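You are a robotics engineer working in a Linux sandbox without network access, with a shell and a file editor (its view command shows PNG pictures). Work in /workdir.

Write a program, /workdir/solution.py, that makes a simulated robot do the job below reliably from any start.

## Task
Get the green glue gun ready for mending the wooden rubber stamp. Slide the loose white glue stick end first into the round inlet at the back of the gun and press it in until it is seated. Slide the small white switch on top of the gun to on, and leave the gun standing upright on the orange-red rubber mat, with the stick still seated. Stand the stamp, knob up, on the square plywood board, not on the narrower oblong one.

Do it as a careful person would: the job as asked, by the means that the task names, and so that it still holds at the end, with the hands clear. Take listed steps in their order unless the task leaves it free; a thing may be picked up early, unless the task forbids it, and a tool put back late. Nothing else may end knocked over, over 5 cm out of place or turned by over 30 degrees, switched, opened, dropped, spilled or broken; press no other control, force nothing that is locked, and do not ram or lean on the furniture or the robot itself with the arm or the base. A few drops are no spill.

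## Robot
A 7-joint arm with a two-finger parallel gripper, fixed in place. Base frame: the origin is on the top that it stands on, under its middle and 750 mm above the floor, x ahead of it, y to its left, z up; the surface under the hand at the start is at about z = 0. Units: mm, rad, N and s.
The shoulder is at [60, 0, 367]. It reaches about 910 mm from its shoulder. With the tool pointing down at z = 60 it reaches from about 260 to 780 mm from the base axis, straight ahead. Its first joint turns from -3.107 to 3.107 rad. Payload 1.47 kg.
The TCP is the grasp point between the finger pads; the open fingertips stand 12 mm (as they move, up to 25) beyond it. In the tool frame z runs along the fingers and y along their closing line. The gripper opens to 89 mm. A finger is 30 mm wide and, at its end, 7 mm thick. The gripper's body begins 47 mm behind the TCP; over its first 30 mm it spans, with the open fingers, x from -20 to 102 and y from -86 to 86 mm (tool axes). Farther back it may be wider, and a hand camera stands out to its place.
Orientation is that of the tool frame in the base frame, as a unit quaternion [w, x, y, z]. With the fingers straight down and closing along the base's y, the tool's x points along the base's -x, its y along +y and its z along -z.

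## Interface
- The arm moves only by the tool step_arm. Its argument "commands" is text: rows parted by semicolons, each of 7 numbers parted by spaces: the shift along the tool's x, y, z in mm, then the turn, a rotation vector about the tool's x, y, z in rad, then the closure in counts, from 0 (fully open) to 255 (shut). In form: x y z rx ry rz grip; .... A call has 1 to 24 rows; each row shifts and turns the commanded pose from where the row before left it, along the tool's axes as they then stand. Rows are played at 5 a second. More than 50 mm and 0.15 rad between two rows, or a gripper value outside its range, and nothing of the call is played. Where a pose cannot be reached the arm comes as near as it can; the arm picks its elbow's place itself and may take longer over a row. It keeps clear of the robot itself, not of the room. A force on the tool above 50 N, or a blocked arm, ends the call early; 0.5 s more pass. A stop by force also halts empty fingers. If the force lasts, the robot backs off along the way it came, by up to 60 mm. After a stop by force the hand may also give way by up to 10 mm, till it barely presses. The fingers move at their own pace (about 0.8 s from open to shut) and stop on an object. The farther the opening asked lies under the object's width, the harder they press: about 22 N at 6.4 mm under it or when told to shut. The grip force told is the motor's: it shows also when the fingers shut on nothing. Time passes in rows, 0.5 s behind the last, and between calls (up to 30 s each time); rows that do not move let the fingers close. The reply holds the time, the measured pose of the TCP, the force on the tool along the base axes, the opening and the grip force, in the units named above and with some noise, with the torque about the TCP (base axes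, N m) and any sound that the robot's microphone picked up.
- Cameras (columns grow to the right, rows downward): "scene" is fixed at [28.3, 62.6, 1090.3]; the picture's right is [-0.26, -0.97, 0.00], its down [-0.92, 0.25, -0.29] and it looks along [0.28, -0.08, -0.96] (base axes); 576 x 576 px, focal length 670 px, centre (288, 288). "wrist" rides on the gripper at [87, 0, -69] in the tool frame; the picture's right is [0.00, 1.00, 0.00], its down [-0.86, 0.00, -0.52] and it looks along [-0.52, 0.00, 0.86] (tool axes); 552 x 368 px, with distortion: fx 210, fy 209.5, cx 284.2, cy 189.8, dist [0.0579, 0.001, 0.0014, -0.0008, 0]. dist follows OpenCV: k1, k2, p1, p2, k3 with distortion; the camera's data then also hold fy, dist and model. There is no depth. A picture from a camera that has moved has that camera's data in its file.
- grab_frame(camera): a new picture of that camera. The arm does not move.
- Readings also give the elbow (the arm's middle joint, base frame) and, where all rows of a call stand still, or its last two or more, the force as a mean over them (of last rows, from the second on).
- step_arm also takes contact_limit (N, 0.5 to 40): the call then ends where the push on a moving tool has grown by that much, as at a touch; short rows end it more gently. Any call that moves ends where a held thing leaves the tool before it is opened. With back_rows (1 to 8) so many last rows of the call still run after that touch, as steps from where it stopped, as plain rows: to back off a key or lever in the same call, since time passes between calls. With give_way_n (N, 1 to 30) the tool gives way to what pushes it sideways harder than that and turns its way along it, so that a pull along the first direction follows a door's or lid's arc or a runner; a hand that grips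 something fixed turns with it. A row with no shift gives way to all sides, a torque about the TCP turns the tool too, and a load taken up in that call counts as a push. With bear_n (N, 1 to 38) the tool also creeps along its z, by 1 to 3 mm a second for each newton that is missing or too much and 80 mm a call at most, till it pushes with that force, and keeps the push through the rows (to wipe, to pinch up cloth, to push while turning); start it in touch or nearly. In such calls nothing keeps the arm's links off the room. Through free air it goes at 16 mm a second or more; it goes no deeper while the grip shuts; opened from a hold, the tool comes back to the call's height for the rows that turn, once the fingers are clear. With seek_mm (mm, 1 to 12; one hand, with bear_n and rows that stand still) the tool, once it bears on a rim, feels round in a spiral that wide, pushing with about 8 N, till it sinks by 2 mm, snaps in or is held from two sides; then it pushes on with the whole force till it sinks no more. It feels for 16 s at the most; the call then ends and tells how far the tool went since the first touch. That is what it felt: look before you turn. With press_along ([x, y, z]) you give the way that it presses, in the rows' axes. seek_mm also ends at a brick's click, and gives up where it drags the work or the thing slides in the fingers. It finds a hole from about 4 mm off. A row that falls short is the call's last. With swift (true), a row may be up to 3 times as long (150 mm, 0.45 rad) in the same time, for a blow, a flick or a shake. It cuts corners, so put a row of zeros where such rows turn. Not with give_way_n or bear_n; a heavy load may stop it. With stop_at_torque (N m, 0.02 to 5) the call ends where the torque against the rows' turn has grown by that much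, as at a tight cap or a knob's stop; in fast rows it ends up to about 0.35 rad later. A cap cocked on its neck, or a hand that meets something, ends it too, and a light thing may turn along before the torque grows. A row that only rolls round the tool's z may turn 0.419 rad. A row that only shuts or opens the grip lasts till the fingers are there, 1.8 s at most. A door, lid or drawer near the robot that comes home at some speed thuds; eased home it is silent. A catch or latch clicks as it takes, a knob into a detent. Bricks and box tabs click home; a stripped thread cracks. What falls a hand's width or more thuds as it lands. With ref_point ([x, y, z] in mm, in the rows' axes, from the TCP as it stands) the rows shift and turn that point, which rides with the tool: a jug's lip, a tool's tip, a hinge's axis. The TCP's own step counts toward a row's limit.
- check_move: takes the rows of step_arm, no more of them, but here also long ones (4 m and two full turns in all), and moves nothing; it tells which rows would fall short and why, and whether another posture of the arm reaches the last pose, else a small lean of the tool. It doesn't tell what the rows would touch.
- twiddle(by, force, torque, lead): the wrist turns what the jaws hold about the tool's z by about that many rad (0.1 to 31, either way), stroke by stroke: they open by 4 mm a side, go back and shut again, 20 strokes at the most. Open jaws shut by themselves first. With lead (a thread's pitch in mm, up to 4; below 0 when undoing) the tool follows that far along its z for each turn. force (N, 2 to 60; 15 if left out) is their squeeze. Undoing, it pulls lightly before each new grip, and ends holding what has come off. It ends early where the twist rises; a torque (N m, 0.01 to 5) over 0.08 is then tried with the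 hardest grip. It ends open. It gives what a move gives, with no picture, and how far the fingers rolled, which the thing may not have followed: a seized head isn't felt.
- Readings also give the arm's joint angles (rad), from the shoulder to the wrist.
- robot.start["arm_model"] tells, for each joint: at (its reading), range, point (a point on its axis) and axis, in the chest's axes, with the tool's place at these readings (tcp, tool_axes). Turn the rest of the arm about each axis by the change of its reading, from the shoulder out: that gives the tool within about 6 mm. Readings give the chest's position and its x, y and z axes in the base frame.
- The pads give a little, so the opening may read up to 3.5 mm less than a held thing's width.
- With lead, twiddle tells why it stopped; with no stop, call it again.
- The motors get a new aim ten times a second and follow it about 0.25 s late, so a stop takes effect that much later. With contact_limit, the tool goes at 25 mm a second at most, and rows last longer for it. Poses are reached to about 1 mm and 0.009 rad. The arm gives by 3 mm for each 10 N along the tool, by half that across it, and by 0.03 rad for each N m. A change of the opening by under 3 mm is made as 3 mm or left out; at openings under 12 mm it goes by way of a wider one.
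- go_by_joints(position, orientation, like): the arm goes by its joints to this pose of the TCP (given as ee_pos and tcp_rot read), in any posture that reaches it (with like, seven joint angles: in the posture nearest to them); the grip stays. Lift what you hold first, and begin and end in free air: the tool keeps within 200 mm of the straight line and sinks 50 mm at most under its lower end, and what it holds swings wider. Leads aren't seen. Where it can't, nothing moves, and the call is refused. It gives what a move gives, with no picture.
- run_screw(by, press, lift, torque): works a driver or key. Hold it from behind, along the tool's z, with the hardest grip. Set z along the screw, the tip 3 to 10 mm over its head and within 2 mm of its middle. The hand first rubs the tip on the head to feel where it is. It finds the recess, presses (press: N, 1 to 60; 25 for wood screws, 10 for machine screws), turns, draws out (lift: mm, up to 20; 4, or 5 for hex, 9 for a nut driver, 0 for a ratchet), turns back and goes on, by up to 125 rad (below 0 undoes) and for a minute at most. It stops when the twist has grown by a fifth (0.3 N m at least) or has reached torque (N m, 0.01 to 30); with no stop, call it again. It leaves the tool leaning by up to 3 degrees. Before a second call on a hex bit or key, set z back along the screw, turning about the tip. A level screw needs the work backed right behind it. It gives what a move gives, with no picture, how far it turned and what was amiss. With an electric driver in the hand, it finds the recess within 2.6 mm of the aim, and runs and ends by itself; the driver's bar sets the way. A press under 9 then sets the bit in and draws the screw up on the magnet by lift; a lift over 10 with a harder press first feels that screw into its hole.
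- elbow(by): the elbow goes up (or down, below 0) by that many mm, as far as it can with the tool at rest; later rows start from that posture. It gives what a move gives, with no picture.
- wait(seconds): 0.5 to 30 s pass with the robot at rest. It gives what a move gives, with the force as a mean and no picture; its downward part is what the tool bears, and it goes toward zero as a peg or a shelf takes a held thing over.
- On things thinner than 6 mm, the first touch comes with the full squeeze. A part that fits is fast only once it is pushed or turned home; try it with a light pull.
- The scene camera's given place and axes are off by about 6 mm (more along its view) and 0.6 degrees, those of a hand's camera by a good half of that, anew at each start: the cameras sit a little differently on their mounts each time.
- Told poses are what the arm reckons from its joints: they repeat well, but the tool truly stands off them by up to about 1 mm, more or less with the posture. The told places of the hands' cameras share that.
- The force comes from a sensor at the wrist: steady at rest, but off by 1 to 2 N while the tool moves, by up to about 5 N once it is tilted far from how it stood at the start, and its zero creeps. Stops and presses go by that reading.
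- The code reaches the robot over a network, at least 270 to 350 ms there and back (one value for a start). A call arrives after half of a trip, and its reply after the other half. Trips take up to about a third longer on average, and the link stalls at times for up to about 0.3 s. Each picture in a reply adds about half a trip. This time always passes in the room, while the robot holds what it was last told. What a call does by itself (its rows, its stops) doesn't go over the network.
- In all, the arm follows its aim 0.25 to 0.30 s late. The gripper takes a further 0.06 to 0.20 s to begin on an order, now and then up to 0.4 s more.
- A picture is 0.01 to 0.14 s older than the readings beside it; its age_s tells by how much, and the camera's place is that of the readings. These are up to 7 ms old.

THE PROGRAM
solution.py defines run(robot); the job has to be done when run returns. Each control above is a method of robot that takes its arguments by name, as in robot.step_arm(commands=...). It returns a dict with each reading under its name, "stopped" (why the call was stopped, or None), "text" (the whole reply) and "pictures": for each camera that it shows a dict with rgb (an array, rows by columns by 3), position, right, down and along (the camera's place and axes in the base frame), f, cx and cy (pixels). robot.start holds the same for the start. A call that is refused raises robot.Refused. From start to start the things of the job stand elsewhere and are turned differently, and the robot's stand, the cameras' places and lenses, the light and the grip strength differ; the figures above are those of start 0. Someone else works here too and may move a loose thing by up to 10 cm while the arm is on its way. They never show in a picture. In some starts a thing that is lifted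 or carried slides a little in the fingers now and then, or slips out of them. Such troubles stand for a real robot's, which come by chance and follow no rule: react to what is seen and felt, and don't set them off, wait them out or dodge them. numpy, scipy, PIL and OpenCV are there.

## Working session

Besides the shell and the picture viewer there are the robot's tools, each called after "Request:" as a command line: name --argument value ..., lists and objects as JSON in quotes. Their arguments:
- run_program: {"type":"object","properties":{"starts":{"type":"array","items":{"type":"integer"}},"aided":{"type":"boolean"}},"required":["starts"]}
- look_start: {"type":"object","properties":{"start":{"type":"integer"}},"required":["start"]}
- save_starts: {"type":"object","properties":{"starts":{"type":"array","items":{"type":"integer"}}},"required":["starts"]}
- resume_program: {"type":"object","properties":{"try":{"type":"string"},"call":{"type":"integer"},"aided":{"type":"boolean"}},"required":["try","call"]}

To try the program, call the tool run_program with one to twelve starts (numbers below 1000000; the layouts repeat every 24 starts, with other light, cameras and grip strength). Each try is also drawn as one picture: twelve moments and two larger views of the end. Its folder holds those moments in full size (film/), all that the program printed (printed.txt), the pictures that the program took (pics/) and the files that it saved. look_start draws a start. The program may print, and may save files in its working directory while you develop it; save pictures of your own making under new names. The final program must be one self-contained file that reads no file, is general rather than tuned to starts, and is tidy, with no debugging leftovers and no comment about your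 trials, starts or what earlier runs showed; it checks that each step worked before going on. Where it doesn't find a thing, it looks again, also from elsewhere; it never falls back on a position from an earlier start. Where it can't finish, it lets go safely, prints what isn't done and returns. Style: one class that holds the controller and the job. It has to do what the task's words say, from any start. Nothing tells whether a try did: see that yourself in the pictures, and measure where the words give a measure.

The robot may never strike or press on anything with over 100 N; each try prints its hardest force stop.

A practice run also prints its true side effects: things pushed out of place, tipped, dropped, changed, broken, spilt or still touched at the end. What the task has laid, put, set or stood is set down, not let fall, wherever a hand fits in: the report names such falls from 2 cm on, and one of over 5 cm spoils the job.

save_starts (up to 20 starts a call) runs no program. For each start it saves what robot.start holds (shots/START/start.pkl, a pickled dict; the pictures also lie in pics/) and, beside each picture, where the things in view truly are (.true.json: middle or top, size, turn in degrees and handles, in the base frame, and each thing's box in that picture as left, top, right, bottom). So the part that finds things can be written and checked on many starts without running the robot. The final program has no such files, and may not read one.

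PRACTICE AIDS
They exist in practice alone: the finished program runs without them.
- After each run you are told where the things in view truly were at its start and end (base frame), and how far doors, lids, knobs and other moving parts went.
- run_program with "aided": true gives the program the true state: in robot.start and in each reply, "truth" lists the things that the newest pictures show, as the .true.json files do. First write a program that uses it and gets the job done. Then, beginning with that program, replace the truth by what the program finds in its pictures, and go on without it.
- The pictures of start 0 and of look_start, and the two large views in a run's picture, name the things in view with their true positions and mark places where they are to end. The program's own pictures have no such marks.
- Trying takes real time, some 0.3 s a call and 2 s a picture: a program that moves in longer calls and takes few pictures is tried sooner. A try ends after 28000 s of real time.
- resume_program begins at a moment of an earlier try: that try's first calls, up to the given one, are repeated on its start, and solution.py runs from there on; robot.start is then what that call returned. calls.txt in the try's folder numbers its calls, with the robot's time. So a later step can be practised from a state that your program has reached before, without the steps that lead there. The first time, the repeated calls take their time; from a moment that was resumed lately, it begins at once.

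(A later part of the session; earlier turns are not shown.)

```bash
cd /workdir && cat src/a_geometry.py src/c_plan.py
```

```text
"""Load and switch on a glue gun, stand it on its mat, and stand a stamp on the square board.

Lengths are in mm and angles in rad. A thing's place is (x, y, heading, height of its support);
a pose of the tool is a pair (point, axes) in the base frame.
"""
from contextlib import suppress
from itertools import cycle, product
from types import SimpleNamespace

import cv2
import numpy as np
from scipy.ndimage import maximum_filter1d
from scipy.optimize import minimize
from scipy.spatial.transform import Rotation

UP = np.array([0., 0., 1.])
RISE = np.array([0., 0., 0., 1.])   # upwards, for a place
ARM_AXIS = np.array([60., 0., 0.])


def wrap(angle, period=2 * np.pi):
    return (angle + period / 2) % period - period / 2


def heading(angle):
    return np.array([np.cos(angle), np.sin(angle), 0.])


def bearing(vector):
    return np.arctan2(vector[1], vector[0])


def azimuth_of(point):
    return bearing(point[:2] - ARM_AXIS[:2])


def turn(vector):
    return Rotation.from_rotvec(vector).as_matrix()


def turn_between(first, second):
    return Rotation.from_matrix(first.T @ second).as_rotvec()


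def downward(angle, lean=(0, 0, 0)):
    """Axes of a tool that points down, with its camera towards this heading."""
    return turn(lean) @ turn(angle * UP) @ np.diag([1., -1., -1.])


def at(place, points):
    """Points given in a thing's own frame, in the base frame."""
    cos, sin = np.cos(place[2]), np.sin(place[2])
    return np.asarray(points, float) @ [[cos, sin, 0], [-sin, cos, 0], [0, 0, 1]] + [place[0], place[1], place[3]]


def within(place, points):
    """Points given in the base frame, in a thing's own frame."""
    return (points - at(place, [0, 0, 0])) @ turn(place[2] * UP)


def compose(place, local):
    """A place given in a thing's own frame, in the base frame."""
    return np.array([*at(place, [*local[:2], 0])[:2], place[2] + local[2], place[3] + local[3]])


def apart(first, second):
    return np.hypot(first[0] - second[0], first[1] - second[1])


def box(xs, ys, zs):
    return np.array([[x, y, z] for x in xs for y in ys for z in zs], float)


def lathe(profile, upright=False, height=0.):
    """Points of a turned part from (position along its axis, radius) pairs."""
    angles = np.linspace(0, 2 * np.pi, 24, endpoint=False)
    points = np.array([[s, r * np.cos(a), r * np.sin(a)] for s, r in profile for a in angles])
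    return (points[:, ::-1] if upright else points) + height * UP


def slab(outline, half_width):
    return np.array([[x, y, z] for x, z in outline for y in (-half_width, half_width)], float)


def toppled(points, spin, tilt, height):
    """Points of the upright stamp, spun about its axis and tilted towards x, with its middle at this height."""
    return (points - 38 * UP) @ (turn([0, tilt, 0]) @ turn(spin * UP)).T + height * UP


# What takes up room: the robot's own stand and column, and the things as bodies.
STAND = [box((-138, 138), (-132, 215), (0, 102)), lathe([(0, 70), (450, 70)], upright=True) + ARM_AXIS]
BODIES = {
    'stick': SHAPES['stick'],
    'gun': [box((-80, 62), (-18, 18), (0, 121)), box((62, 89), (-7, 7), (0, 103)), box((30, 42), (-33, 33), (0, 50))],
    'stamp': [box((-32, 32), (-15, 15), (0, 20)), lathe([(0, 14), (76, 14)], upright=True)],
}
FEET = {
    'gun': np.vstack([box((-88, -60, -30), (-22, 0, 22), [0]), box([40], (-33, 33), [0])]),
    'stamp': box((-32, -11, 11, 32), (-15, 15), [0]),
}
UNDERSIDES = {
    'gun': np.vstack([FEET['gun'], box((-10, 10), [0], [30]), box((25, 45, 62), (-15, 15), [78]),
                      box((75, 89, -100, -120), [0], [88])]),
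    'stamp': FEET['stamp'],
}
CELL, CORNER, CELLS = 6., np.array([-330., -720.]), (190, 240)


def hand_points(opening):
    """The lowest points of the hand, in the tool's frame."""
    half = opening / 2
    return np.vstack([box((-15, 15), (-half - 8, half + 8), [25]), box((-15, 15), (-half - 22, half + 22), [-12]),
                      box((-18, 18), (-half - 41, half + 41), [-30]), box((-35, 0, 35), (-45, 0, 45), [-55]),
                      box((60, 82, 104), (-22, 0, 22), [-48]), lathe([(-130, 62), (-220, 62)], upright=True)[::3]])


def clutter_heights(views, places):
    """Heights of whatever else stands on the table: the room that no view shows to be empty."""
    levels = np.arange(18, 200, 20.)
    xs, ys = (CORNER[axis] + CELL * np.arange(CELLS[axis]) for axis in (0, 1))
    cells = np.stack(np.meshgrid(xs, ys, levels, indexing='ij'), axis=-1)
    empty, hits = np.zeros(cells.shape[:3], bool), np.zeros(cells.shape[:3], int)
    for view in views:
        flat, tall = ([part for name in names if name in places for part in model_of(name)(places[name])]
                      for names in (('mat', 'board', 'stick'), ('gun', 'stamp')))
        solid = np.max([view.colour[name] for name in ('pale', 'bright', 'green', 'red', 'crimson')], axis=0) > .6
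        solid &= ~outline(view, flat, 3)
        busy = cv2.dilate(np.uint8(solid | (view.colour['dark'] > .4)), np.ones((5, 5)))
        solid &= (view.colour['dark'] < .4) & ~outline(view, tall + STAND, 10)
        state = sample(view, busy + cv2.dilate(np.uint8(solid), np.ones((3, 3))), cells)
        empty |= state == 0
        hits += state == 2
    heights, footing = np.zeros(CELLS, np.float32), np.ones(CELLS, np.uint8)
    for index, level in enumerate(levels):
        layer = (hits[..., index] >= 2) & ~empty[..., index] & (footing > 0)
        heights[layer] = level + 10
        footing = cv2.dilate(np.uint8(layer), np.ones((7, 7)))
    return heights


def footprint(part):
    mask = np.zeros(CELLS, np.uint8)
    corners = np.int32(np.rint((part[:, :2] - CORNER) / CELL))
    return cv2.fillConvexPoly(mask, cv2.convexHull(corners[:, ::-1].copy()), 1) > 0


def height_map(clutter, places, without):
    """The heights to keep clear of, as they are and with growing margins round them."""
    heights = clutter.copy()
    for name in set(FLATS) & set(places):
        heights[footprint(at(places[name], 1.2 * SHAPES[name][0]))] = 0
    bodies = [at(places[name], part) for name in set(BODIES) & set(places) - {without} for part in BODIES[name]]
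    for part in bodies + STAND:
        heights = np.maximum(heights, footprint(part) * np.float32(part[:, 2].max()))
    return [cv2.dilate(heights, cv2.getStructuringElement(cv2.MORPH_ELLIPSE, (size, size))) for size in (1, 3, 5, 9)]


def intrusion(heights, points):
    """A measure of how deep in and how near to obstacles a set of points comes, for each set."""
    cells = np.clip(np.rint((points[..., :2] - CORNER) / CELL).astype(int), 0, np.subtract(CELLS, 1))
    index = cells[..., 0], cells[..., 1]
    return sum(weight * np.clip((layer[index] + 6 - points[..., 2]) * (layer[index] > 0), 0, 25).max(axis=-1)
               for layer, weight in zip(heights, (4, 2, 1, .25)))


def cramp(pose):
    """How far the wrist comes into the room round the robot's column, where the arm is short of reach."""
    return max(0, 225 - apart(pose[0] - 220 * pose[1][:, 2], ARM_AXIS))


def to_polar(pose, roll_near=0.):
    """A pose as azimuth, radius, height, the camera's roll away from outwards, and two angles of lean."""
    point, axes = pose
    azimuth = azimuth_of(point)
    axes = turn(-azimuth * UP) @ axes
    lean = np.cross(-UP, axes[:, 2])
    lean *= np.arccos(np.clip(-axes[2, 2], -1, 1)) / max(np.linalg.norm(lean), 1e-9)
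    roll = roll_near + wrap(bearing(turn(-lean) @ axes[:, 0]) - roll_near)
    return np.array([azimuth, apart(point, ARM_AXIS), point[2], roll, *lean[:2]])


def from_polar(values):
    azimuth, radius, height, roll = values[:4]
    return ARM_AXIS + radius * heading(azimuth) + height * UP, turn(azimuth * UP) @ downward(roll, [*values[4:], 0])


def tool_at(place, grasp):
    """The tool's pose for a grasp, which is a pose in the thing's own frame."""
    return at(place, grasp[0]), turn(place[2] * UP) @ grasp[1]


def route(start, goal, bulge):
    """Places along a level way round the robot from start to goal, bowed sideways."""
    share = np.linspace(0, 1, 21)[:, None]
    ends = np.array([[azimuth_of(place), apart(place, ARM_AXIS), place[2]] for place in (start, goal)])
    azimuth, radius, angle = (ends[0] + share * (ends[1] - ends[0])).T
    points = ARM_AXIS[:2] + radius[:, None] * np.column_stack([np.cos(azimuth), np.sin(azimuth)])
    points += bulge * np.sin(np.pi * share) * heading(bearing(goal[:2] - start[:2]) + np.pi / 2)[:2]
    return np.column_stack([points, angle, np.full(len(share), max(start[3], goal[3]))])


def depths_along(way, heights, load):
    return intrusion(heights, np.array([at(place, load) for place in way]))


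def lifted(way, lifts, heights, load):
    """A way raised by the least of some lifts that keeps a load as clear, place by place, as the last one does."""
    depths = np.array([depths_along(way + lift * RISE, heights, load) for lift in lifts])
    needed = np.take(lifts, np.argmax(depths < depths[-1] + 10, axis=0))
    return way + np.outer(maximum_filter1d(needed, 3), RISE)


def in_steps(way):
    """Places along a way, from its first to its last, about 26 mm or 0.22 rad apart."""
    covered = np.cumsum([0, *np.linalg.norm(np.diff(way, axis=0) / (26, 26, .22, 26), axis=1)])
    marks = np.linspace(0, covered[-1], int(covered[-1]) + 2)
    return np.column_stack([np.interp(marks, covered, column) for column in way.T])


def margin_on(support, points):
    """How far inside the edges of a support some points lie, given in its own frame."""
    return (SHAPES[support][0][:, :2].max(axis=0) - abs(points[:, :2])).min()


def spots_on_mat(gun, mat, anchor, winding, heights):
    """Where the gun may stand on the mat, as (cost, place in the mat's frame), sparing its cord and what is near."""
    away = gun[2] + winding
    away += wrap(bearing(at(mat, [0, 0, 0]) - anchor) - away)
    spots = []
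    for turns, skew, along, across in product(range(-2, 3), (0, -.25, .25), range(-20, 51, 10), (0, -16, 16)):
        angle = gun[2] + wrap(mat[2] - gun[2], np.pi) + turns * np.pi + skew - mat[2]
        spot = np.array([along * np.cos(angle), across, angle, top_of('mat')])
        goal, margin = compose(mat, spot), margin_on('mat', at(spot, FEET['gun']))
        twist = abs(goal[2] - away)
        if margin > 12:
            cord = apart(at(goal, [-90, 0, 0]), anchor) - apart(mat, anchor)
            cost = cord / 6 + 100 * max(0, twist - 1.4) + 3 * abs(goal[2] - gun[2]) - margin + abs(along) / 4 + 60
            spots.append((cost + 2 * intrusion(heights, at(goal, UNDERSIDES['gun'])), spot))
    return sorted(spots, key=lambda entry: entry[0])[:4]
```

```bash
cd /workdir && sed -n 1,330p src/d_job.py
```

```text
CRUISE = 230.          # height of the TCP at which the empty hand clears everything on the table
FINGERTIP = 25.        # how far the nearly shut fingers reach beyond the TCP
FINGER_EDGE = 15.      # half a finger's width
STICK_TIP = 65.        # how far the held stick reaches out from the TCP, towards the camera
KNOB_Z = 62.           # where the stamp's knob is widest
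LEVELLING = 12.        # a push (N) that levels a thing which has tilted in the fingers
SEATED = STICK_LENGTH - BORE_DEPTH
LEAST_QUALITY = {'gun': .3, 'mat': .3, 'board': .55, 'stick': .5, 'stamp': .55}
INLET_TRIMS = ((0, .2), (0, 1.4), (0, -.9), (0, 2.7), (0, -2), (1, .2), (-1, .2), (0, 4.2))
LIFTS = {'gun': (13, 40, 90), 'stamp': (19, 42, 90, 135)}
STEPS = SEAT, SWITCH, PLACE, STAND_UP = (
    'seat the glue stick', 'switch the gun on', 'stand the gun on the mat', 'stand the stamp on the board')


def by_knob(knob, axes):
    """The grasp with the stamp's knob between the ends of the fingers."""
    return knob - (FINGERTIP - 8) * axes[:, 2], axes


class GlueGunJob:
    """Drives the arm and does the job. A step that goes wrong raises RuntimeError and is tried afresh."""

    def __init__(self, robot):
        self.robot = robot
        self.note(robot.start)
        self.aim = self.pose                  # the pose last commanded, from which rows count
        self.grip = 0
        self.offset = np.zeros(3)             # the hand camera's shift on its mount
        self.tones = {'wrist': [], 'scene': []}
        self.places = {}                      # where each thing was last seen
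        self.posture = 'stamp'                # the shape that fitted the stamp last
        self.decoys = []                      # look-alikes, as (name, place)
        self.clutter = np.zeros(CELLS, np.float32)
        self.held = None                      # the thing in the hand, with what was read at the grasp
        self.misses = []                      # grasps of the stick that have come to nothing
        self.pressed = False                  # whether the stick has just been pushed home
        self.seated_length = 0                # how far it stood out after that
        self.viewpoints = cycle(((-30, 25), (-30, -25), (-55, 0)))   # places over the gun to look from
        self.done = dict.fromkeys(STEPS, False)
        self.tries = dict.fromkeys(STEPS, 0)

    # Moving

    def note(self, reply):
        w, x, y, z = reply['tcp_rot']
        self.pose = np.array(reply['ee_pos'], float), Rotation.from_quat([x, y, z, w]).as_matrix()
        self.reply = reply
        return reply

    def rows(self, path, step, angle):
        """Rows that lead through a list of poses, each with the pose at which it ends."""
        rows, (point, axes) = [], self.aim
        for goal, goal_axes in path:
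            rotation = turn_between(axes, goal_axes)
            count = int(np.ceil(max(1, np.linalg.norm(goal - point) / step, np.linalg.norm(rotation) / angle)))
            shift = (goal - point) / count
            for _ in range(count):
                text = ' '.join(f'{value:.4f}' for value in [*axes.T @ shift, *rotation / count])
                point, axes = point + shift, axes @ turn(rotation / count)
                rows.append((f'{text} {self.grip}', (point, axes)))
        return rows

    def reachable(self, path):
        rows = self.rows(path[::-(len(path) // 16 + 1)][::-1], 1000, 3.)
        return not self.robot.check_move(commands='; '.join(text for text, _ in rows)).get('would fall short')

    def follow(self, path, step=45., angle=.14, touch=None, **options):
        """Move through a list of poses. With touch (N), stop at a contact and tell whether there was one."""
        rows = self.rows(path, step, angle)
        if touch:
            options['contact_limit'] = touch
        for first in range(0, len(rows), 24):
            texts, poses = zip(*rows[first:first + 24])
            self.note(self.robot.step_arm(commands='; '.join(texts), **options))
            point, axes = poses[-1]
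            rotation = turn_between(axes, self.pose[1])
            if self.reply['stopped'] or np.linalg.norm(self.pose[0] - point) > 5 or np.linalg.norm(rotation) > .05:
                self.aim = self.pose
                self.check_hold()
                if touch and self.reply['stopped']:
                    return True
                raise RuntimeError(f"the arm stopped short: {self.reply['stopped'] or 'out of reach'}")
            self.check_hold()
            if self.held:
                self.held.trail += poses
        self.aim = (point + self.pose[0]) / 2, axes @ turn(rotation / 2)
        return False

    def shift(self, vector, **options):
        return self.follow([(self.aim[0] + vector, self.aim[1])], **options)

    def settle(self, goal, tolerance=.5):
        """Work off what is left between the measured pose and a goal close by."""
        for gain in (1, .7, .6, .6, .6, .6):
            error, rotation = goal[0] - self.pose[0], turn_between(self.pose[1], goal[1])
            if np.linalg.norm(error) < tolerance and np.linalg.norm(rotation) < tolerance / 70:
                break
            self.follow([(self.aim[0] + gain * error, self.aim[1] @ turn(gain * rotation))] * 2, step=15)

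    def open_to(self, opening):
        self.grip = int(np.clip(255 * (1 - opening / 88.8), 0, 255))
        self.follow([self.aim])

    def way_to(self, goal, cruise=CRUISE):
        """Poses that lead up, round the robot and down to the goal, without winding up the wrist."""
        start, end = to_polar(self.aim, -self.reply['joint angles'][6]), to_polar(goal)
        if abs(end[3] - start[3]) > 5 and abs(end[3]) > 2.9:
            end = to_polar(goal, start[3])
        corners = [start, start.copy(), end.copy(), end]
        for corner in corners[1:3]:
            corner[2] = max(corner[2], cruise)
        path = []
        for first, second in zip(corners, corners[1:]):
            change = second - first
            count = np.ceil(max(np.hypot(change[0] * max(first[1], second[1]), np.hypot(*change[1:3])) / 44,
                                (abs(change[0] + change[3]) + np.hypot(*change[4:])) / .135, abs(change[3]) / .2))
            path += [from_polar(first + change * share) for share in np.linspace(0, 1, int(count) + 1)[1:]]
        return path or [goal]

    def travel(self, goal, cruise=CRUISE):
        if not self.reachable(self.way_to(goal, cruise)):
            azimuth, radius, _, roll = to_polar(goal)[:4]
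            self.unwind(from_polar([azimuth, np.clip(radius, 320, 480), 330, np.clip(roll, -2.7, 2.7), 0, 0]))
        self.follow(self.way_to(goal, cruise))

    def unwind(self, goal):
        """Rise, and go to a high pose by the joints, into a posture with the elbow up and room to move."""
        azimuth, radius, height, roll = to_polar(self.pose)[:4]
        rises = ((self.aim[0] + max(0, 290 - height) * UP, self.aim[1]),
                 from_polar([azimuth, np.clip(radius, 320, 600), 290, roll, 0, 0]))
        self.follow([next((pose for pose in rises if self.reachable([pose])), self.aim)], step=30)
        x, y, z, w = Rotation.from_matrix(goal[1]).as_quat()
        azimuth, _, _, roll = to_polar(goal)[:4]
        try:
            self.note(self.robot.go_by_joints(position=goal[0].tolist(), orientation=[w, x, y, z],
                                              like=[float(azimuth), -.2, 0, 2.3, 0, 1.1, float(-roll)]))
            self.aim = self.pose
        except self.robot.Refused:
            self.follow(self.way_to(goal, 330))

    # Looking

    def look(self, camera='wrist'):
        picture = self.robot.grab_frame(camera=camera)['pictures'][camera]
        offset = self.pose[1] @ self.offset if camera == 'wrist' else 0
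        return develop(picture, offset, self.tones[camera], self.places.get('board'))

    def look_at(self, place, roll, height):
        point = at(place, [0, 0, 0]) + 45 * heading(azimuth_of(place) + roll)
        self.travel(from_polar([azimuth_of(point), np.clip(apart(point, ARM_AXIS), 250, 680), height, roll, 0, 0]))
        return self.look()

    def overlook(self, azimuth, radius=350):
        return from_polar([azimuth, radius, 340, 0, 0, -.3])

    def survey(self):
        """Look over the table with both cameras, find the things that have no place and map the clutter."""
        self.open_to(88.8)
        side = 1 if self.pose[0][1] > 0 else -1
        stations = [(1.25, 320), (.7, 400), (.3, 290), (-.1, 430), (-.55, 300), (-1.1, 370)]
        near, poses, far = [], [], []
        for index, (azimuth, radius) in enumerate(stations[::side]):
            (self.travel if index else self.unwind)(self.overlook(azimuth, radius))
            near.append(self.look())
            poses.append(self.pose)
            if index in (0, len(stations) - 1):
                far.append(self.look('scene'))
        change = np.median([camera_offset(view, pose)[1] for view, pose in zip(near, poses)], axis=0)
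        self.offset = self.offset + change
        for view, pose in zip(near, poses):
            view.eye += pose[1] @ change
        for name in [name for name in LEAST_QUALITY if name not in self.places]:
            seen = [(quality * weight, place) for views, weight in ((near, 1), (far, .6)) for view in views
                    for quality, place in self.candidates(view, name) if quality > LEAST_QUALITY[name] - .15]
            if seen:
                self.places[name] = max(seen, key=lambda one: one[0] + sum(
                    quality ** 2 for quality, place in seen if apart(place, one[1]) < 35))[1]
        self.clutter = clutter_heights(near, self.places)
        return True

    def candidates(self, view, name):
        return [(quality, place) for quality, place in find(view, name)
                if not any(name == kind and apart(place, decoy) < 25 for kind, decoy in self.decoys)]

    def lies_on(self, support, points, margin):
        return support in self.places and margin_on(support, within(self.places[support], points)) > margin

    def ground(self, point):
        """The height of the mat, the board or the table under a point."""
        return max((top_of(flat) for flat in FLATS if self.lies_on(flat, point[None], 0)), default=0)

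    def on_its_support(self, view, name, quality, place):
        """Fit a thing again where it turns out to stand higher or lower than was assumed."""
        foot = at(place, [-30 * (name == 'gun') + 20 * (name in FALLS), 0, 0])
        height = 0 if name in FLATS else self.ground(foot)
        return (quality, place) if place[3] == height else refine(view, name, [*place[:3], height])

    def see(self, name, view, slack=0.):
        """Bring a thing's place up to date from a view; tells whether the view shows it."""
        known = self.places[name]
        model = self.posture if name == 'stamp' else name
        fits = [self.on_its_support(view, model, *refine(view, model, known))]
        if fits[0][0] < LEAST_QUALITY[name] + .25 or apart(fits[0][1], known) > 10:
            fits += [self.on_its_support(view, name, quality, place) for quality, place in self.candidates(view, name)
                     if apart(place, known) < 220]
        quality, place = max(fits, key=lambda entry: entry[0])
        if quality < LEAST_QUALITY[name] - slack:
            return False
        place[2] = known[2] + wrap(place[2] - known[2], SYMMETRY[name])
        self.places[name] = place
        return True

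    def has_moved(self, name, before, shift):
        return apart(self.places[name], before) > shift or abs(self.places[name][2] - before[2]) > .2

    def see_stamp(self):
        """Look at the stamp from three sides, for its place and its posture; tells whether the views agree on one."""
        last = self.places['stamp']
        views = [self.look_at(last, roll, 260) for roll in (.8, -.8, 0)]
        fits = []
        for view in views:
            hints = [(name, *hint) for name in ('stamp', *FALLS) for hint in find(view, name)]
            hints.append(('stamp top', *search(view, 'stamp top', self.places['board'][:2], top_of('board'), 60)))
            for name, quality, place in hints:
                if quality > .45 and apart(place, last) < 280:
                    place = self.on_its_support(view, name, quality, place)[1]
                    qualities, places = zip(*(refine(other, name, place) for other in views))
                    fits.append((np.median(qualities), name, np.median(places, axis=0)))
        fits = [entry for entry in fits if entry[0] > LEAST_QUALITY['stamp']]
        if fits:
            _, self.posture, self.places['stamp'] = max(fits, key=lambda entry: entry[0])
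        return bool(fits)

    def locate(self, name):
        """Look at a thing from close by. Where it is not seen, look from other sides, then all over again."""
        for _ in range(2):
            if name in self.places:
                if self.see_stamp() if name == 'stamp' else any(
                        self.see(name, self.look_at(self.places[name], roll, height), slack)
                        for roll, height, slack in ((0, CRUISE, 0), (.9, 290, .05), (-.9, 290, .1))):
                    return self.places[name]
                self.decoys.append((name, self.places.pop(name)))
            self.survey()
            self.decoys = [entry for entry in self.decoys if name in self.places or entry[0] != name]
        raise RuntimeError(f'the {name} is not to be found')

    def close_in(self, name, grasp, opening, stand_off):
        """Hover over a grasp till a picture shows the thing where the hand expects it."""
        self.open_to(opening)
        self.travel(self.above(name, grasp, stand_off))
        before = self.places[name]
        if not self.see(name, self.look(), slack=.25) or self.has_moved(name, before, 12):
            raise RuntimeError(f'the {name} is no longer where it was')

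    def above(self, name, grasp, height):
        point, axes = tool_at(self.places[name], grasp)
        return point - height * axes[:, 2], axes

    # Gripping and carrying

    def crowding(self, heights, pose, opening):
        return intrusion(heights, pose[0] + hand_points(opening) @ pose[1].T) + cramp(pose)

    def first_in_reach(self, options, what):
        """The cheapest of some (cost, path, choice) whose path the arm can follow."""
        for _, path, choice in sorted(options, key=lambda option: option[0])[:14]:
            if self.reachable(path()):
                return choice
        raise RuntimeError(f'{what} is out of reach')

    def pick(self, name, grasp, widths):
        """Come down on a thing and shut the fingers; they have to end within the given widths."""
        self.follow([self.above(name, grasp, 45)])
        self.settle(self.above(name, grasp, 45), 1.)
        goal = self.above(name, grasp, 0)
        if self.follow([(goal[0] + self.aim[0] - self.pose[0], goal[1])], step=5, touch=6):
            self.shift(-40 * goal[1][:, 2])
            raise RuntimeError(f'the fingers met something on their way down to the {name}')
        self.settle(goal, .7)
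        opening = self.reply['opening']
        self.open_to(0)
        width = self.reply['opening']
        if not widths[0] < width < widths[1]:
            self.open_to(opening)
            raise RuntimeError(f'the fingers have missed the {name}')
        self.held = SimpleNamespace(name=name, width=width, standing=self.pose[0][2] - self.places[name][3],
                                    origin=self.places[name], trail=[])

    def check_hold(self):
        if self.held and self.reply['opening'] < self.held.width / 2:
            name, self.held = self.held.name, None
            self.places[name] = np.array([*self.pose[0][:2], self.places[name][2], 0])
            raise RuntimeError(f'the {name} has slipped out of the fingers')

    def plan_routes(self, name, grasp, support, spots):
        """Ways to carry a thing to one of some (cost, place in the support's frame), cheapest first."""
        heights = height_map(self.clutter, self.places, name)
        load = np.vstack([UNDERSIDES[name], grasp[0] + hand_points(30) @ grasp[1].T])
        routes = []
        for (cost, spot), lift, bulge in product(spots, LIFTS[name], range(-150, 151, 30)):
            start, goal = self.places[name], compose(self.places[support], spot)
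            way = lifted(route(start, goal, bulge), [low for low in LIFTS[name] if low <= lift], heights, load)
            wrists = np.array([at(place, grasp[0] - 220 * grasp[1][:, 2]) for place in way[::2]])
            tight = np.clip(225 - apart(wrists.T, ARM_AXIS), 0, None).mean()
            depths = depths_along([start, *way, goal], heights, load)
            cost += depths[-1] + depths.mean() + depths.max() / 2 + tight + abs(bulge) / 15
            routes.append((cost + lift / 3 + way[:, 3].mean() / 4, way))
        return sorted(routes, key=lambda option: option[0])

    def has_slid(self, silhouette):
        """Whether the held thing has moved in the fingers; the gun shows it by leaving its outline in the picture."""
        if abs(self.reply['opening'] - self.held.width) > 1.5:
            return True
        return silhouette is not None and self.look().colour['green'][silhouette].mean() < .86

    def carry(self, name, grasp, support, spots):
        """Carry the held thing low over the table in short, checked steps and set it down on its support."""
        silhouette = self.look().colour['green'] > .9 if name == 'gun' else None
        for _ in range(3):
            routes = self.plan_routes(name, grasp, support, spots)
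            way = self.first_in_reach([(cost, lambda way=way: [tool_at(place, grasp) for place in way], way)
                                       for cost, way in routes[:4] + routes[4:120:8]], f'the way to the {support}')
            for place in in_steps(way):
                self.follow([tool_at(place, grasp)], step=10, angle=.09)
                self.places[name] = np.array([*place[:3], 0])
                if self.has_slid(silhouette):
                    self.set_down(0)
                    raise RuntimeError(f'the {name} has slid in the fingers')
```

```bash
cd /workdir && sed -n 330,660p src/d_job.py
```

```text
                    raise RuntimeError(f'the {name} has slid in the fingers')
            before = self.places[support]
            if not (self.see(support, self.look(), slack=.1) and self.has_moved(support, before, 10)):
                break
        self.places[name][3] = top_of(support)
        self.set_down(top_of(support))

    def set_down(self, height, touch=4):
        """Lower the held thing till it stands on a support of this height, let go and draw back."""
        rest = height + self.held.standing
        if not self.shift((rest + 6 - self.pose[0][2]) * UP, step=4, touch=touch):
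            self.shift((rest - 1.5 - self.pose[0][2]) * UP, step=1.5, touch=touch)
        self.let_go(26)
        self.shift(-70 * self.aim[1][:, 2], step=20)

    def let_go(self, room):
        width, self.held = self.held.width, None
        self.open_to(width + 8)
        self.open_to(width + room)

    # The glue stick

    def over_gun(self, x, z, y=0.):
        return tool_at(self.places['gun'], (np.array([x, y, z]), downward(0)))

    def fetch_stick(self):
        place = self.locate('stick')
        self.open_to(20)    # the reach is checked for the hand as wide as it stands
        heights = height_map(self.clutter, self.places, 'stick')
        fingertips = box((-17, -6, 6, 17), (-23, -20, -17, 17, 20, 23), [FINGERTIP])
        options = []
        for flip, tip in product((0, np.pi), (STICK_TIP, STICK_TIP - 8, STICK_TIP + 7)):
            grasp = (STICK_LENGTH / 2 - tip) * heading(flip) + (FINGERTIP + 1.5) * UP, downward(flip)
            pose = tool_at(place, grasp)
            swing = abs(to_polar(pose)[3] - to_polar(self.over_gun(-100, 0))[3])
            cost = self.crowding(heights, pose, 20) + sum(map(self.ground, pose[0] + fingertips @ pose[1].T))
            cost += 2 * swing + abs(tip - STICK_TIP) + 12 * self.misses.count((flip, tip))
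            options.append((cost, lambda pose=pose: self.way_to(pose), (grasp, flip, tip)))
        grasp, flip, tip = self.first_in_reach(options, 'the stick')
        self.close_in('stick', grasp, 20, 85)
        self.misses.append((flip, tip))
        self.pick('stick', grasp, (7, 13))
        self.misses.clear()
        return np.array([tip, 0, self.held.standing - STICK_RADIUS])

    def insert_stick(self):
        hold = self.fetch_stick()
        self.shift(25 * UP, step=8)
        view = self.look()
        fits = [stick_in_hand(view, self.pose, hold + [shift, 0, 0], (3, 1, 0)) for shift in (0, -12, 12)]
        hold = max(fits, key=lambda entry: entry[0])[1]
        if not 50 < hold[0] < 82:
            raise RuntimeError('the stick is not held where it should be')
        self.held.girth = stick_girth(view, self.pose, hold)
        for _ in range(3):
            before = self.places['gun']
            self.travel(self.over_gun(-60, 180), 180)
            if not self.see('gun', self.look()):
                raise RuntimeError('the gun is no longer where it was')
            if not self.has_moved('gun', before, 12):
                break
        trim = next((trim for trim in INLET_TRIMS if self.enter(hold, trim)), None)
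        if trim is None:
            raise RuntimeError('the stick does not enter the inlet')
        self.follow([self.at_inlet(hold, FINGER_EDGE + 6 - hold[0], trim)], step=4, touch=6)
        self.sight_gun(self.look())
        if within(self.places['gun'], self.pose[0] + self.pose[1] @ hold)[0] < INLET_X + 25:
            raise RuntimeError('the stick has not gone into the gun')
        self.let_go(14)
        del self.places['stick']
        self.shift(40 * UP, step=15)

    def at_inlet(self, hold, gap, trim):
        """The pose at which the held stick's tip is this far before the inlet, trimmed sideways and upwards."""
        tip = np.array([INLET_X - gap, trim[0], BORE_Z + trim[1]])
        return tool_at(self.places['gun'], (tip - downward(0) @ hold, downward(0)))

    def sight_gun(self, view):
        """Fit the gun's back from close by; gives how far the gun has gone ahead."""
        before = self.places['gun']
        self.places['gun'] = refine(view, 'gun', before, (2, 2, 0, 0))[1]
        return within(before, at(self.places['gun'], [0, 0, 0]))[0]

    def line_up(self, hold, steps):
        """Measure the stick's tip and the gun's back in one picture."""
        view = self.look()
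        hold[:] = stick_in_hand(view, self.pose, hold, steps)[1]
        if abs(stick_girth(view, self.pose, hold) / self.held.girth - 1) > .12:
            raise RuntimeError('the stick has tilted in the fingers')
        self.sight_gun(view)

    def enter(self, hold, trim):
        """Bring the stick's tip a little way into the inlet; a tip that misses pushes the gun along."""
        point, axes = self.at_inlet(hold, 12, trim)
        if self.pose[0][2] > point[2] + 20:
            self.follow([(np.array([*point[:2], self.aim[0][2]]), axes), (point + 35 * UP, axes)], step=25)
        if self.follow([(point, axes)], step=5, touch=5):
            raise RuntimeError('the stick met something behind the gun')
        self.line_up(hold, (2, 1, 0))
        self.settle(self.at_inlet(hold, 4, trim), 1.)
        self.line_up(hold, (0, 1, 0))
        self.settle(self.at_inlet(hold, 3, trim))
        self.shift(9 * heading(self.places['gun'][2]), step=1.5)
        return self.sight_gun(self.look()) < 3

    def press_stick(self, length):
        """Push the stick's end with the shut fingers till the gun itself gives."""
        behind = INLET_X - FINGER_EDGE
        height = BORE_Z - droop(length) - 9 + FINGERTIP
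        self.open_to(0)
        start = behind - length - droop(length) - 12
        self.travel(self.over_gun(start, height + 35), 170)
        if self.follow([self.over_gun(start, height)], step=5, touch=5):
            raise RuntimeError('the fingers met something behind the stick')
        self.settle(self.over_gun(start + 3, height), .8)
        height += droop(length) - droop(SEATED)
        self.follow([self.over_gun(behind - SEATED - 2, height)], step=3)
        self.follow([self.over_gun(behind - SEATED + 3, height)], step=1)
        self.follow([self.over_gun(behind - SEATED - 6, height)], step=3)
        self.pressed = True

    # The switch

    def wipe_switch(self, travel):
        """Slide the switch under a light pressure, which also keeps the gun from sliding along."""
        start, height = SWITCH_X + travel, SWITCH_Z + FINGERTIP
        self.open_to(0)
        self.travel(self.over_gun(start, height + 8), 170)
        self.settle(self.over_gun(start, height + 4), .8)
        if not self.shift(-10 * UP, step=1, touch=3):
            raise RuntimeError('the fingers have missed the switch')
        self.follow([self.aim] * 5, bear_n=5)
        self.shift((SWITCH_STROKE - travel + 4) * heading(self.places['gun'][2]), step=1, bear_n=5)
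        self.shift(8 * UP, step=2)

    def push_switch(self, travel):
        """Push the switch from behind with the edge of the shut fingers."""
        start, height = SWITCH_X + travel - FINGER_EDGE - 11.5, SWITCH_Z - 7 + FINGERTIP
        self.open_to(0)
        self.travel(self.over_gun(start, height + 15), 170)
        if self.follow([self.over_gun(start, height)], step=3, touch=4):
            raise RuntimeError('the fingers met something behind the switch')
        self.settle(self.over_gun(start, height), .6)
        ahead = heading(self.places['gun'][2])
        self.shift((SWITCH_STROKE - travel + 9) * ahead, step=1.5)
        self.shift(4 * UP - 4 * ahead, step=3)

    # The gun

    def inspect_gun(self):
        """Look at the gun from above; gives how far the stick stands out and how far the switch is slid."""
        for _ in range(3):
            if 'gun' not in self.places:
                self.locate('gun')
            x, y = next(self.viewpoints)
            self.travel(self.over_gun(x, CRUISE, y))
            self.open_to(88.8)
            before, view = self.places['gun'], self.look()
            if not self.see('gun', view):
                self.locate('gun')
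            elif not self.has_moved('gun', before, 15):
                travel = switch_travel(view, self.places['gun'])
                if travel is not None:
                    return stick_in_gun(view, self.places['gun']), travel
        raise RuntimeError('the gun cannot be made out')

    def move_gun(self):
        gun = self.places['gun']
        azimuth = azimuth_of(gun)
        views = []
        for side in (.25, -.35, -.7, .6):
            self.travel(self.overlook(azimuth + side, np.clip(apart(gun, ARM_AXIS), 320, 480)))
            views.append(self.look())
            anchor, winding, score = trace_cord(views, gun)
            if len(views) > 1 and score > 20:
                break
        mat = self.locate('mat')
        spots = spots_on_mat(gun, mat, anchor, winding, height_map(self.clutter, self.places, 'gun'))
        options = []
        for flip in (0, np.pi):
            grasp = np.array([-43., 0, 87]), downward(flip)
            roll = to_polar(tool_at(gun, grasp))[3]
            for cost, way in self.plan_routes('gun', grasp, 'mat', spots)[:40:4]:
                end = roll + way[-1][2] - gun[2] - azimuth_of(way[-1]) + azimuth
                cost += 100 * max(0, abs(end) - 2.8, abs(roll) - 2.8)
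                options.append((cost, lambda grasp=grasp, way=way: self.way_to(tool_at(gun, grasp)) + [
                    tool_at(place, grasp) for place in way], grasp))
        grasp = self.first_in_reach(options, 'the way to the mat')
        self.close_in('gun', grasp, 62, 125)
        self.pick('gun', grasp, (26.5, 32.5))
        self.carry('gun', grasp, 'mat', spots)

    def prepare_gun(self):
        """Do whichever of the gun's steps is next; tells whether all of them hold."""
        length, travel = self.inspect_gun()
        if self.pressed and length is not None:
            self.seated_length, self.pressed = min(length, SEATED + 1), False
        self.done[SEAT] = length is not None and length < self.seated_length + 1.3
        self.done[SWITCH] = travel > SWITCH_STROKE - 1.5
        self.done[PLACE] = self.lies_on('mat', at(self.places['gun'], FEET['gun']), 3)
        undone = [step for step in (SEAT, SWITCH, PLACE) if not self.done[step]]
        if length is None:
            self.seated_length = 0
            self.insert_stick()
        elif undone:
            step = min(undone, key=lambda step: self.tries[step] // 5)
            if PLACE in undone and self.tries[PLACE] and length < SEATED + 10:
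                step = PLACE    # a gun that was set down on the way may stand askew, which spoils the measures
            self.tries[step] += 1
            if step == SEAT:
                self.press_stick(length)
            elif step == SWITCH:
                (self.wipe_switch if self.tries[step] % 2 else self.push_switch)(travel)
            else:
                self.move_gun()
        return not undone

    # The stamp

    def right_stamp(self):
        """Take the fallen stamp by its knob, turn it upright in the air and set it down close by."""
        place, fall = self.places['stamp'], FALLS[self.posture]
        knob = toppled(KNOB_Z * UP, *fall)
        heights = height_map(self.clutter, self.places, 'stamp')
        options = []
        for lean in (.55, .4, .2):
            grasp = by_knob(knob, downward(0, (0, lean, 0)))
            options.append((self.crowding(heights, tool_at(place, grasp), 52) - 40 * lean,
                            lambda grasp=grasp: self.way_to(self.above('stamp', grasp, 60), 180), (lean, grasp)))
        lean, grasp = self.first_in_reach(options, 'the fallen stamp')
        self.open_to(50)
        self.travel(self.above('stamp', grasp, 60), 180)
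        options = []
        for x, y, swing in product((60, 20, -20, -60), (0, -40, 40), np.arange(-3, 3.1, .5)):
            way = [tool_at(compose(place, share * np.array([x, y, swing, 0])),
                           by_knob((1 - share) * knob * (1, 0, 0) + (KNOB_Z + 24) * UP,
                                   downward(0, (0, lean - share * np.pi / 2, 0)))) for share in np.linspace(0, 1, 9)]
            spot = compose(place, (x, y, swing + fall[0], 0))
            grounds = [self.ground(foot) for foot in at(spot, 1.3 * FEET['stamp'])]
            cost = max(self.crowding(heights, pose, 52) for pose in way[::2]) + 4 * abs(swing) + np.hypot(x, y) / 8
            cost += intrusion(heights, at(spot, FEET['stamp'])) + 20 * np.ptp(grounds)
            options.append((cost, lambda way=way: way, (way, np.array([*spot[:3], max(grounds)]))))
        way, spot = self.first_in_reach(options, 'a place to stand the fallen stamp')
        self.pick('stamp', grasp, (21, 31))
        self.follow(way, step=10, angle=.07)
        self.held.standing = way[-1][0][2] - 24 - place[3]
        self.places['stamp'] = spot
        self.set_down(spot[3], LEVELLING)

    def stand_stamp(self):
        """Carry the stamp to the board unless it stands there; tells whether it does."""
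        self.done[STAND_UP] = False
        board = self.locate('board')
        stamp = self.locate('stamp')
        if self.posture in FALLS:
            self.right_stamp()
            return False
        self.done[STAND_UP] = self.lies_on('board', at(stamp, FEET['stamp']), 1)
        if self.done[STAND_UP]:
            return True
        heights = height_map(self.clutter, self.places, 'stamp')
        azimuth = azimuth_of(stamp)
        swing = azimuth_of(board) - azimuth
        spots = [(3 * abs(extra), (0, 0, stamp[2] + swing + extra - board[2], top_of('board')))
                 for extra in (0, .7, -.7, 1.4, -1.4)]
        goals = [(cost, compose(board, spot)) for cost, spot in spots]
        options = []
        for roll in (0, .6, -.6, 1.2, -1.2, 1.8, -1.8, 2.4, -2.4):
            for lean in (0, .2, .4, .55):
                grasp = by_knob(KNOB_Z * UP, turn((azimuth - stamp[2]) * UP) @ downward(roll, (0, lean, 0)))
                first = tool_at(stamp, grasp)
                cost, goal = min(((cost + self.crowding(heights, tool_at(goal, grasp), 52), goal)
                                  for cost, goal in goals), key=lambda entry: entry[0])
                cost += self.crowding(heights, first, 52) + 3 * abs(roll) + 20 * lean
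                way = [tool_at(place, grasp) for place in route(stamp, goal, 0) + LIFTS['stamp'][0] * RISE]
                options.append((cost, lambda first=first, way=way: self.way_to(first) + way, grasp))
        grasp = self.first_in_reach(options, 'the stamp')
        self.close_in('stamp', grasp, 54, 85)
        self.pick('stamp', grasp, (21, 31))
        self.carry('stamp', grasp, 'board', spots)
        return False

    # The whole job

    def recover(self):
        """Take whatever is in the hand back the way it came, set it down, and lift the hand clear."""
        if self.held:
            lowest = self.held.standing + (60 if self.held.name == 'stick' else 12)
            way_back = [pose for pose in self.held.trail[::-1] if pose[0][2] > lowest]
            self.places[self.held.name] = self.held.origin
            with suppress(RuntimeError, self.robot.Refused):
                self.follow([self.aim] + way_back, step=25)
        if self.held:
            with suppress(RuntimeError, self.robot.Refused):
                self.set_down(self.held.origin[3], LEVELLING)
        with suppress(RuntimeError, self.robot.Refused):
            self.unwind(self.overlook(to_polar(self.pose)[0]))

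    def attempt(self, step, tries):
        """Repeat a step till it tells that all is well."""
        for _ in range(tries):
            try:
                if step():
                    return True
            except Exception as trouble:
                print(f'Setback: {trouble}.')
                self.recover()
        return False

    def run(self):
        self.attempt(self.survey, 3)
        gun_ready = self.attempt(self.prepare_gun, 20)
        self.attempt(self.stand_stamp, 10)
        if gun_ready:
            self.attempt(self.prepare_gun, 5)
        self.recover()
        undone = [step for step in STEPS if not self.done[step]]
        print(f"Not done: {', '.join(undone)}." if undone else 'The job is done.')


def run(robot):
    GlueGunJob(robot).run()
```

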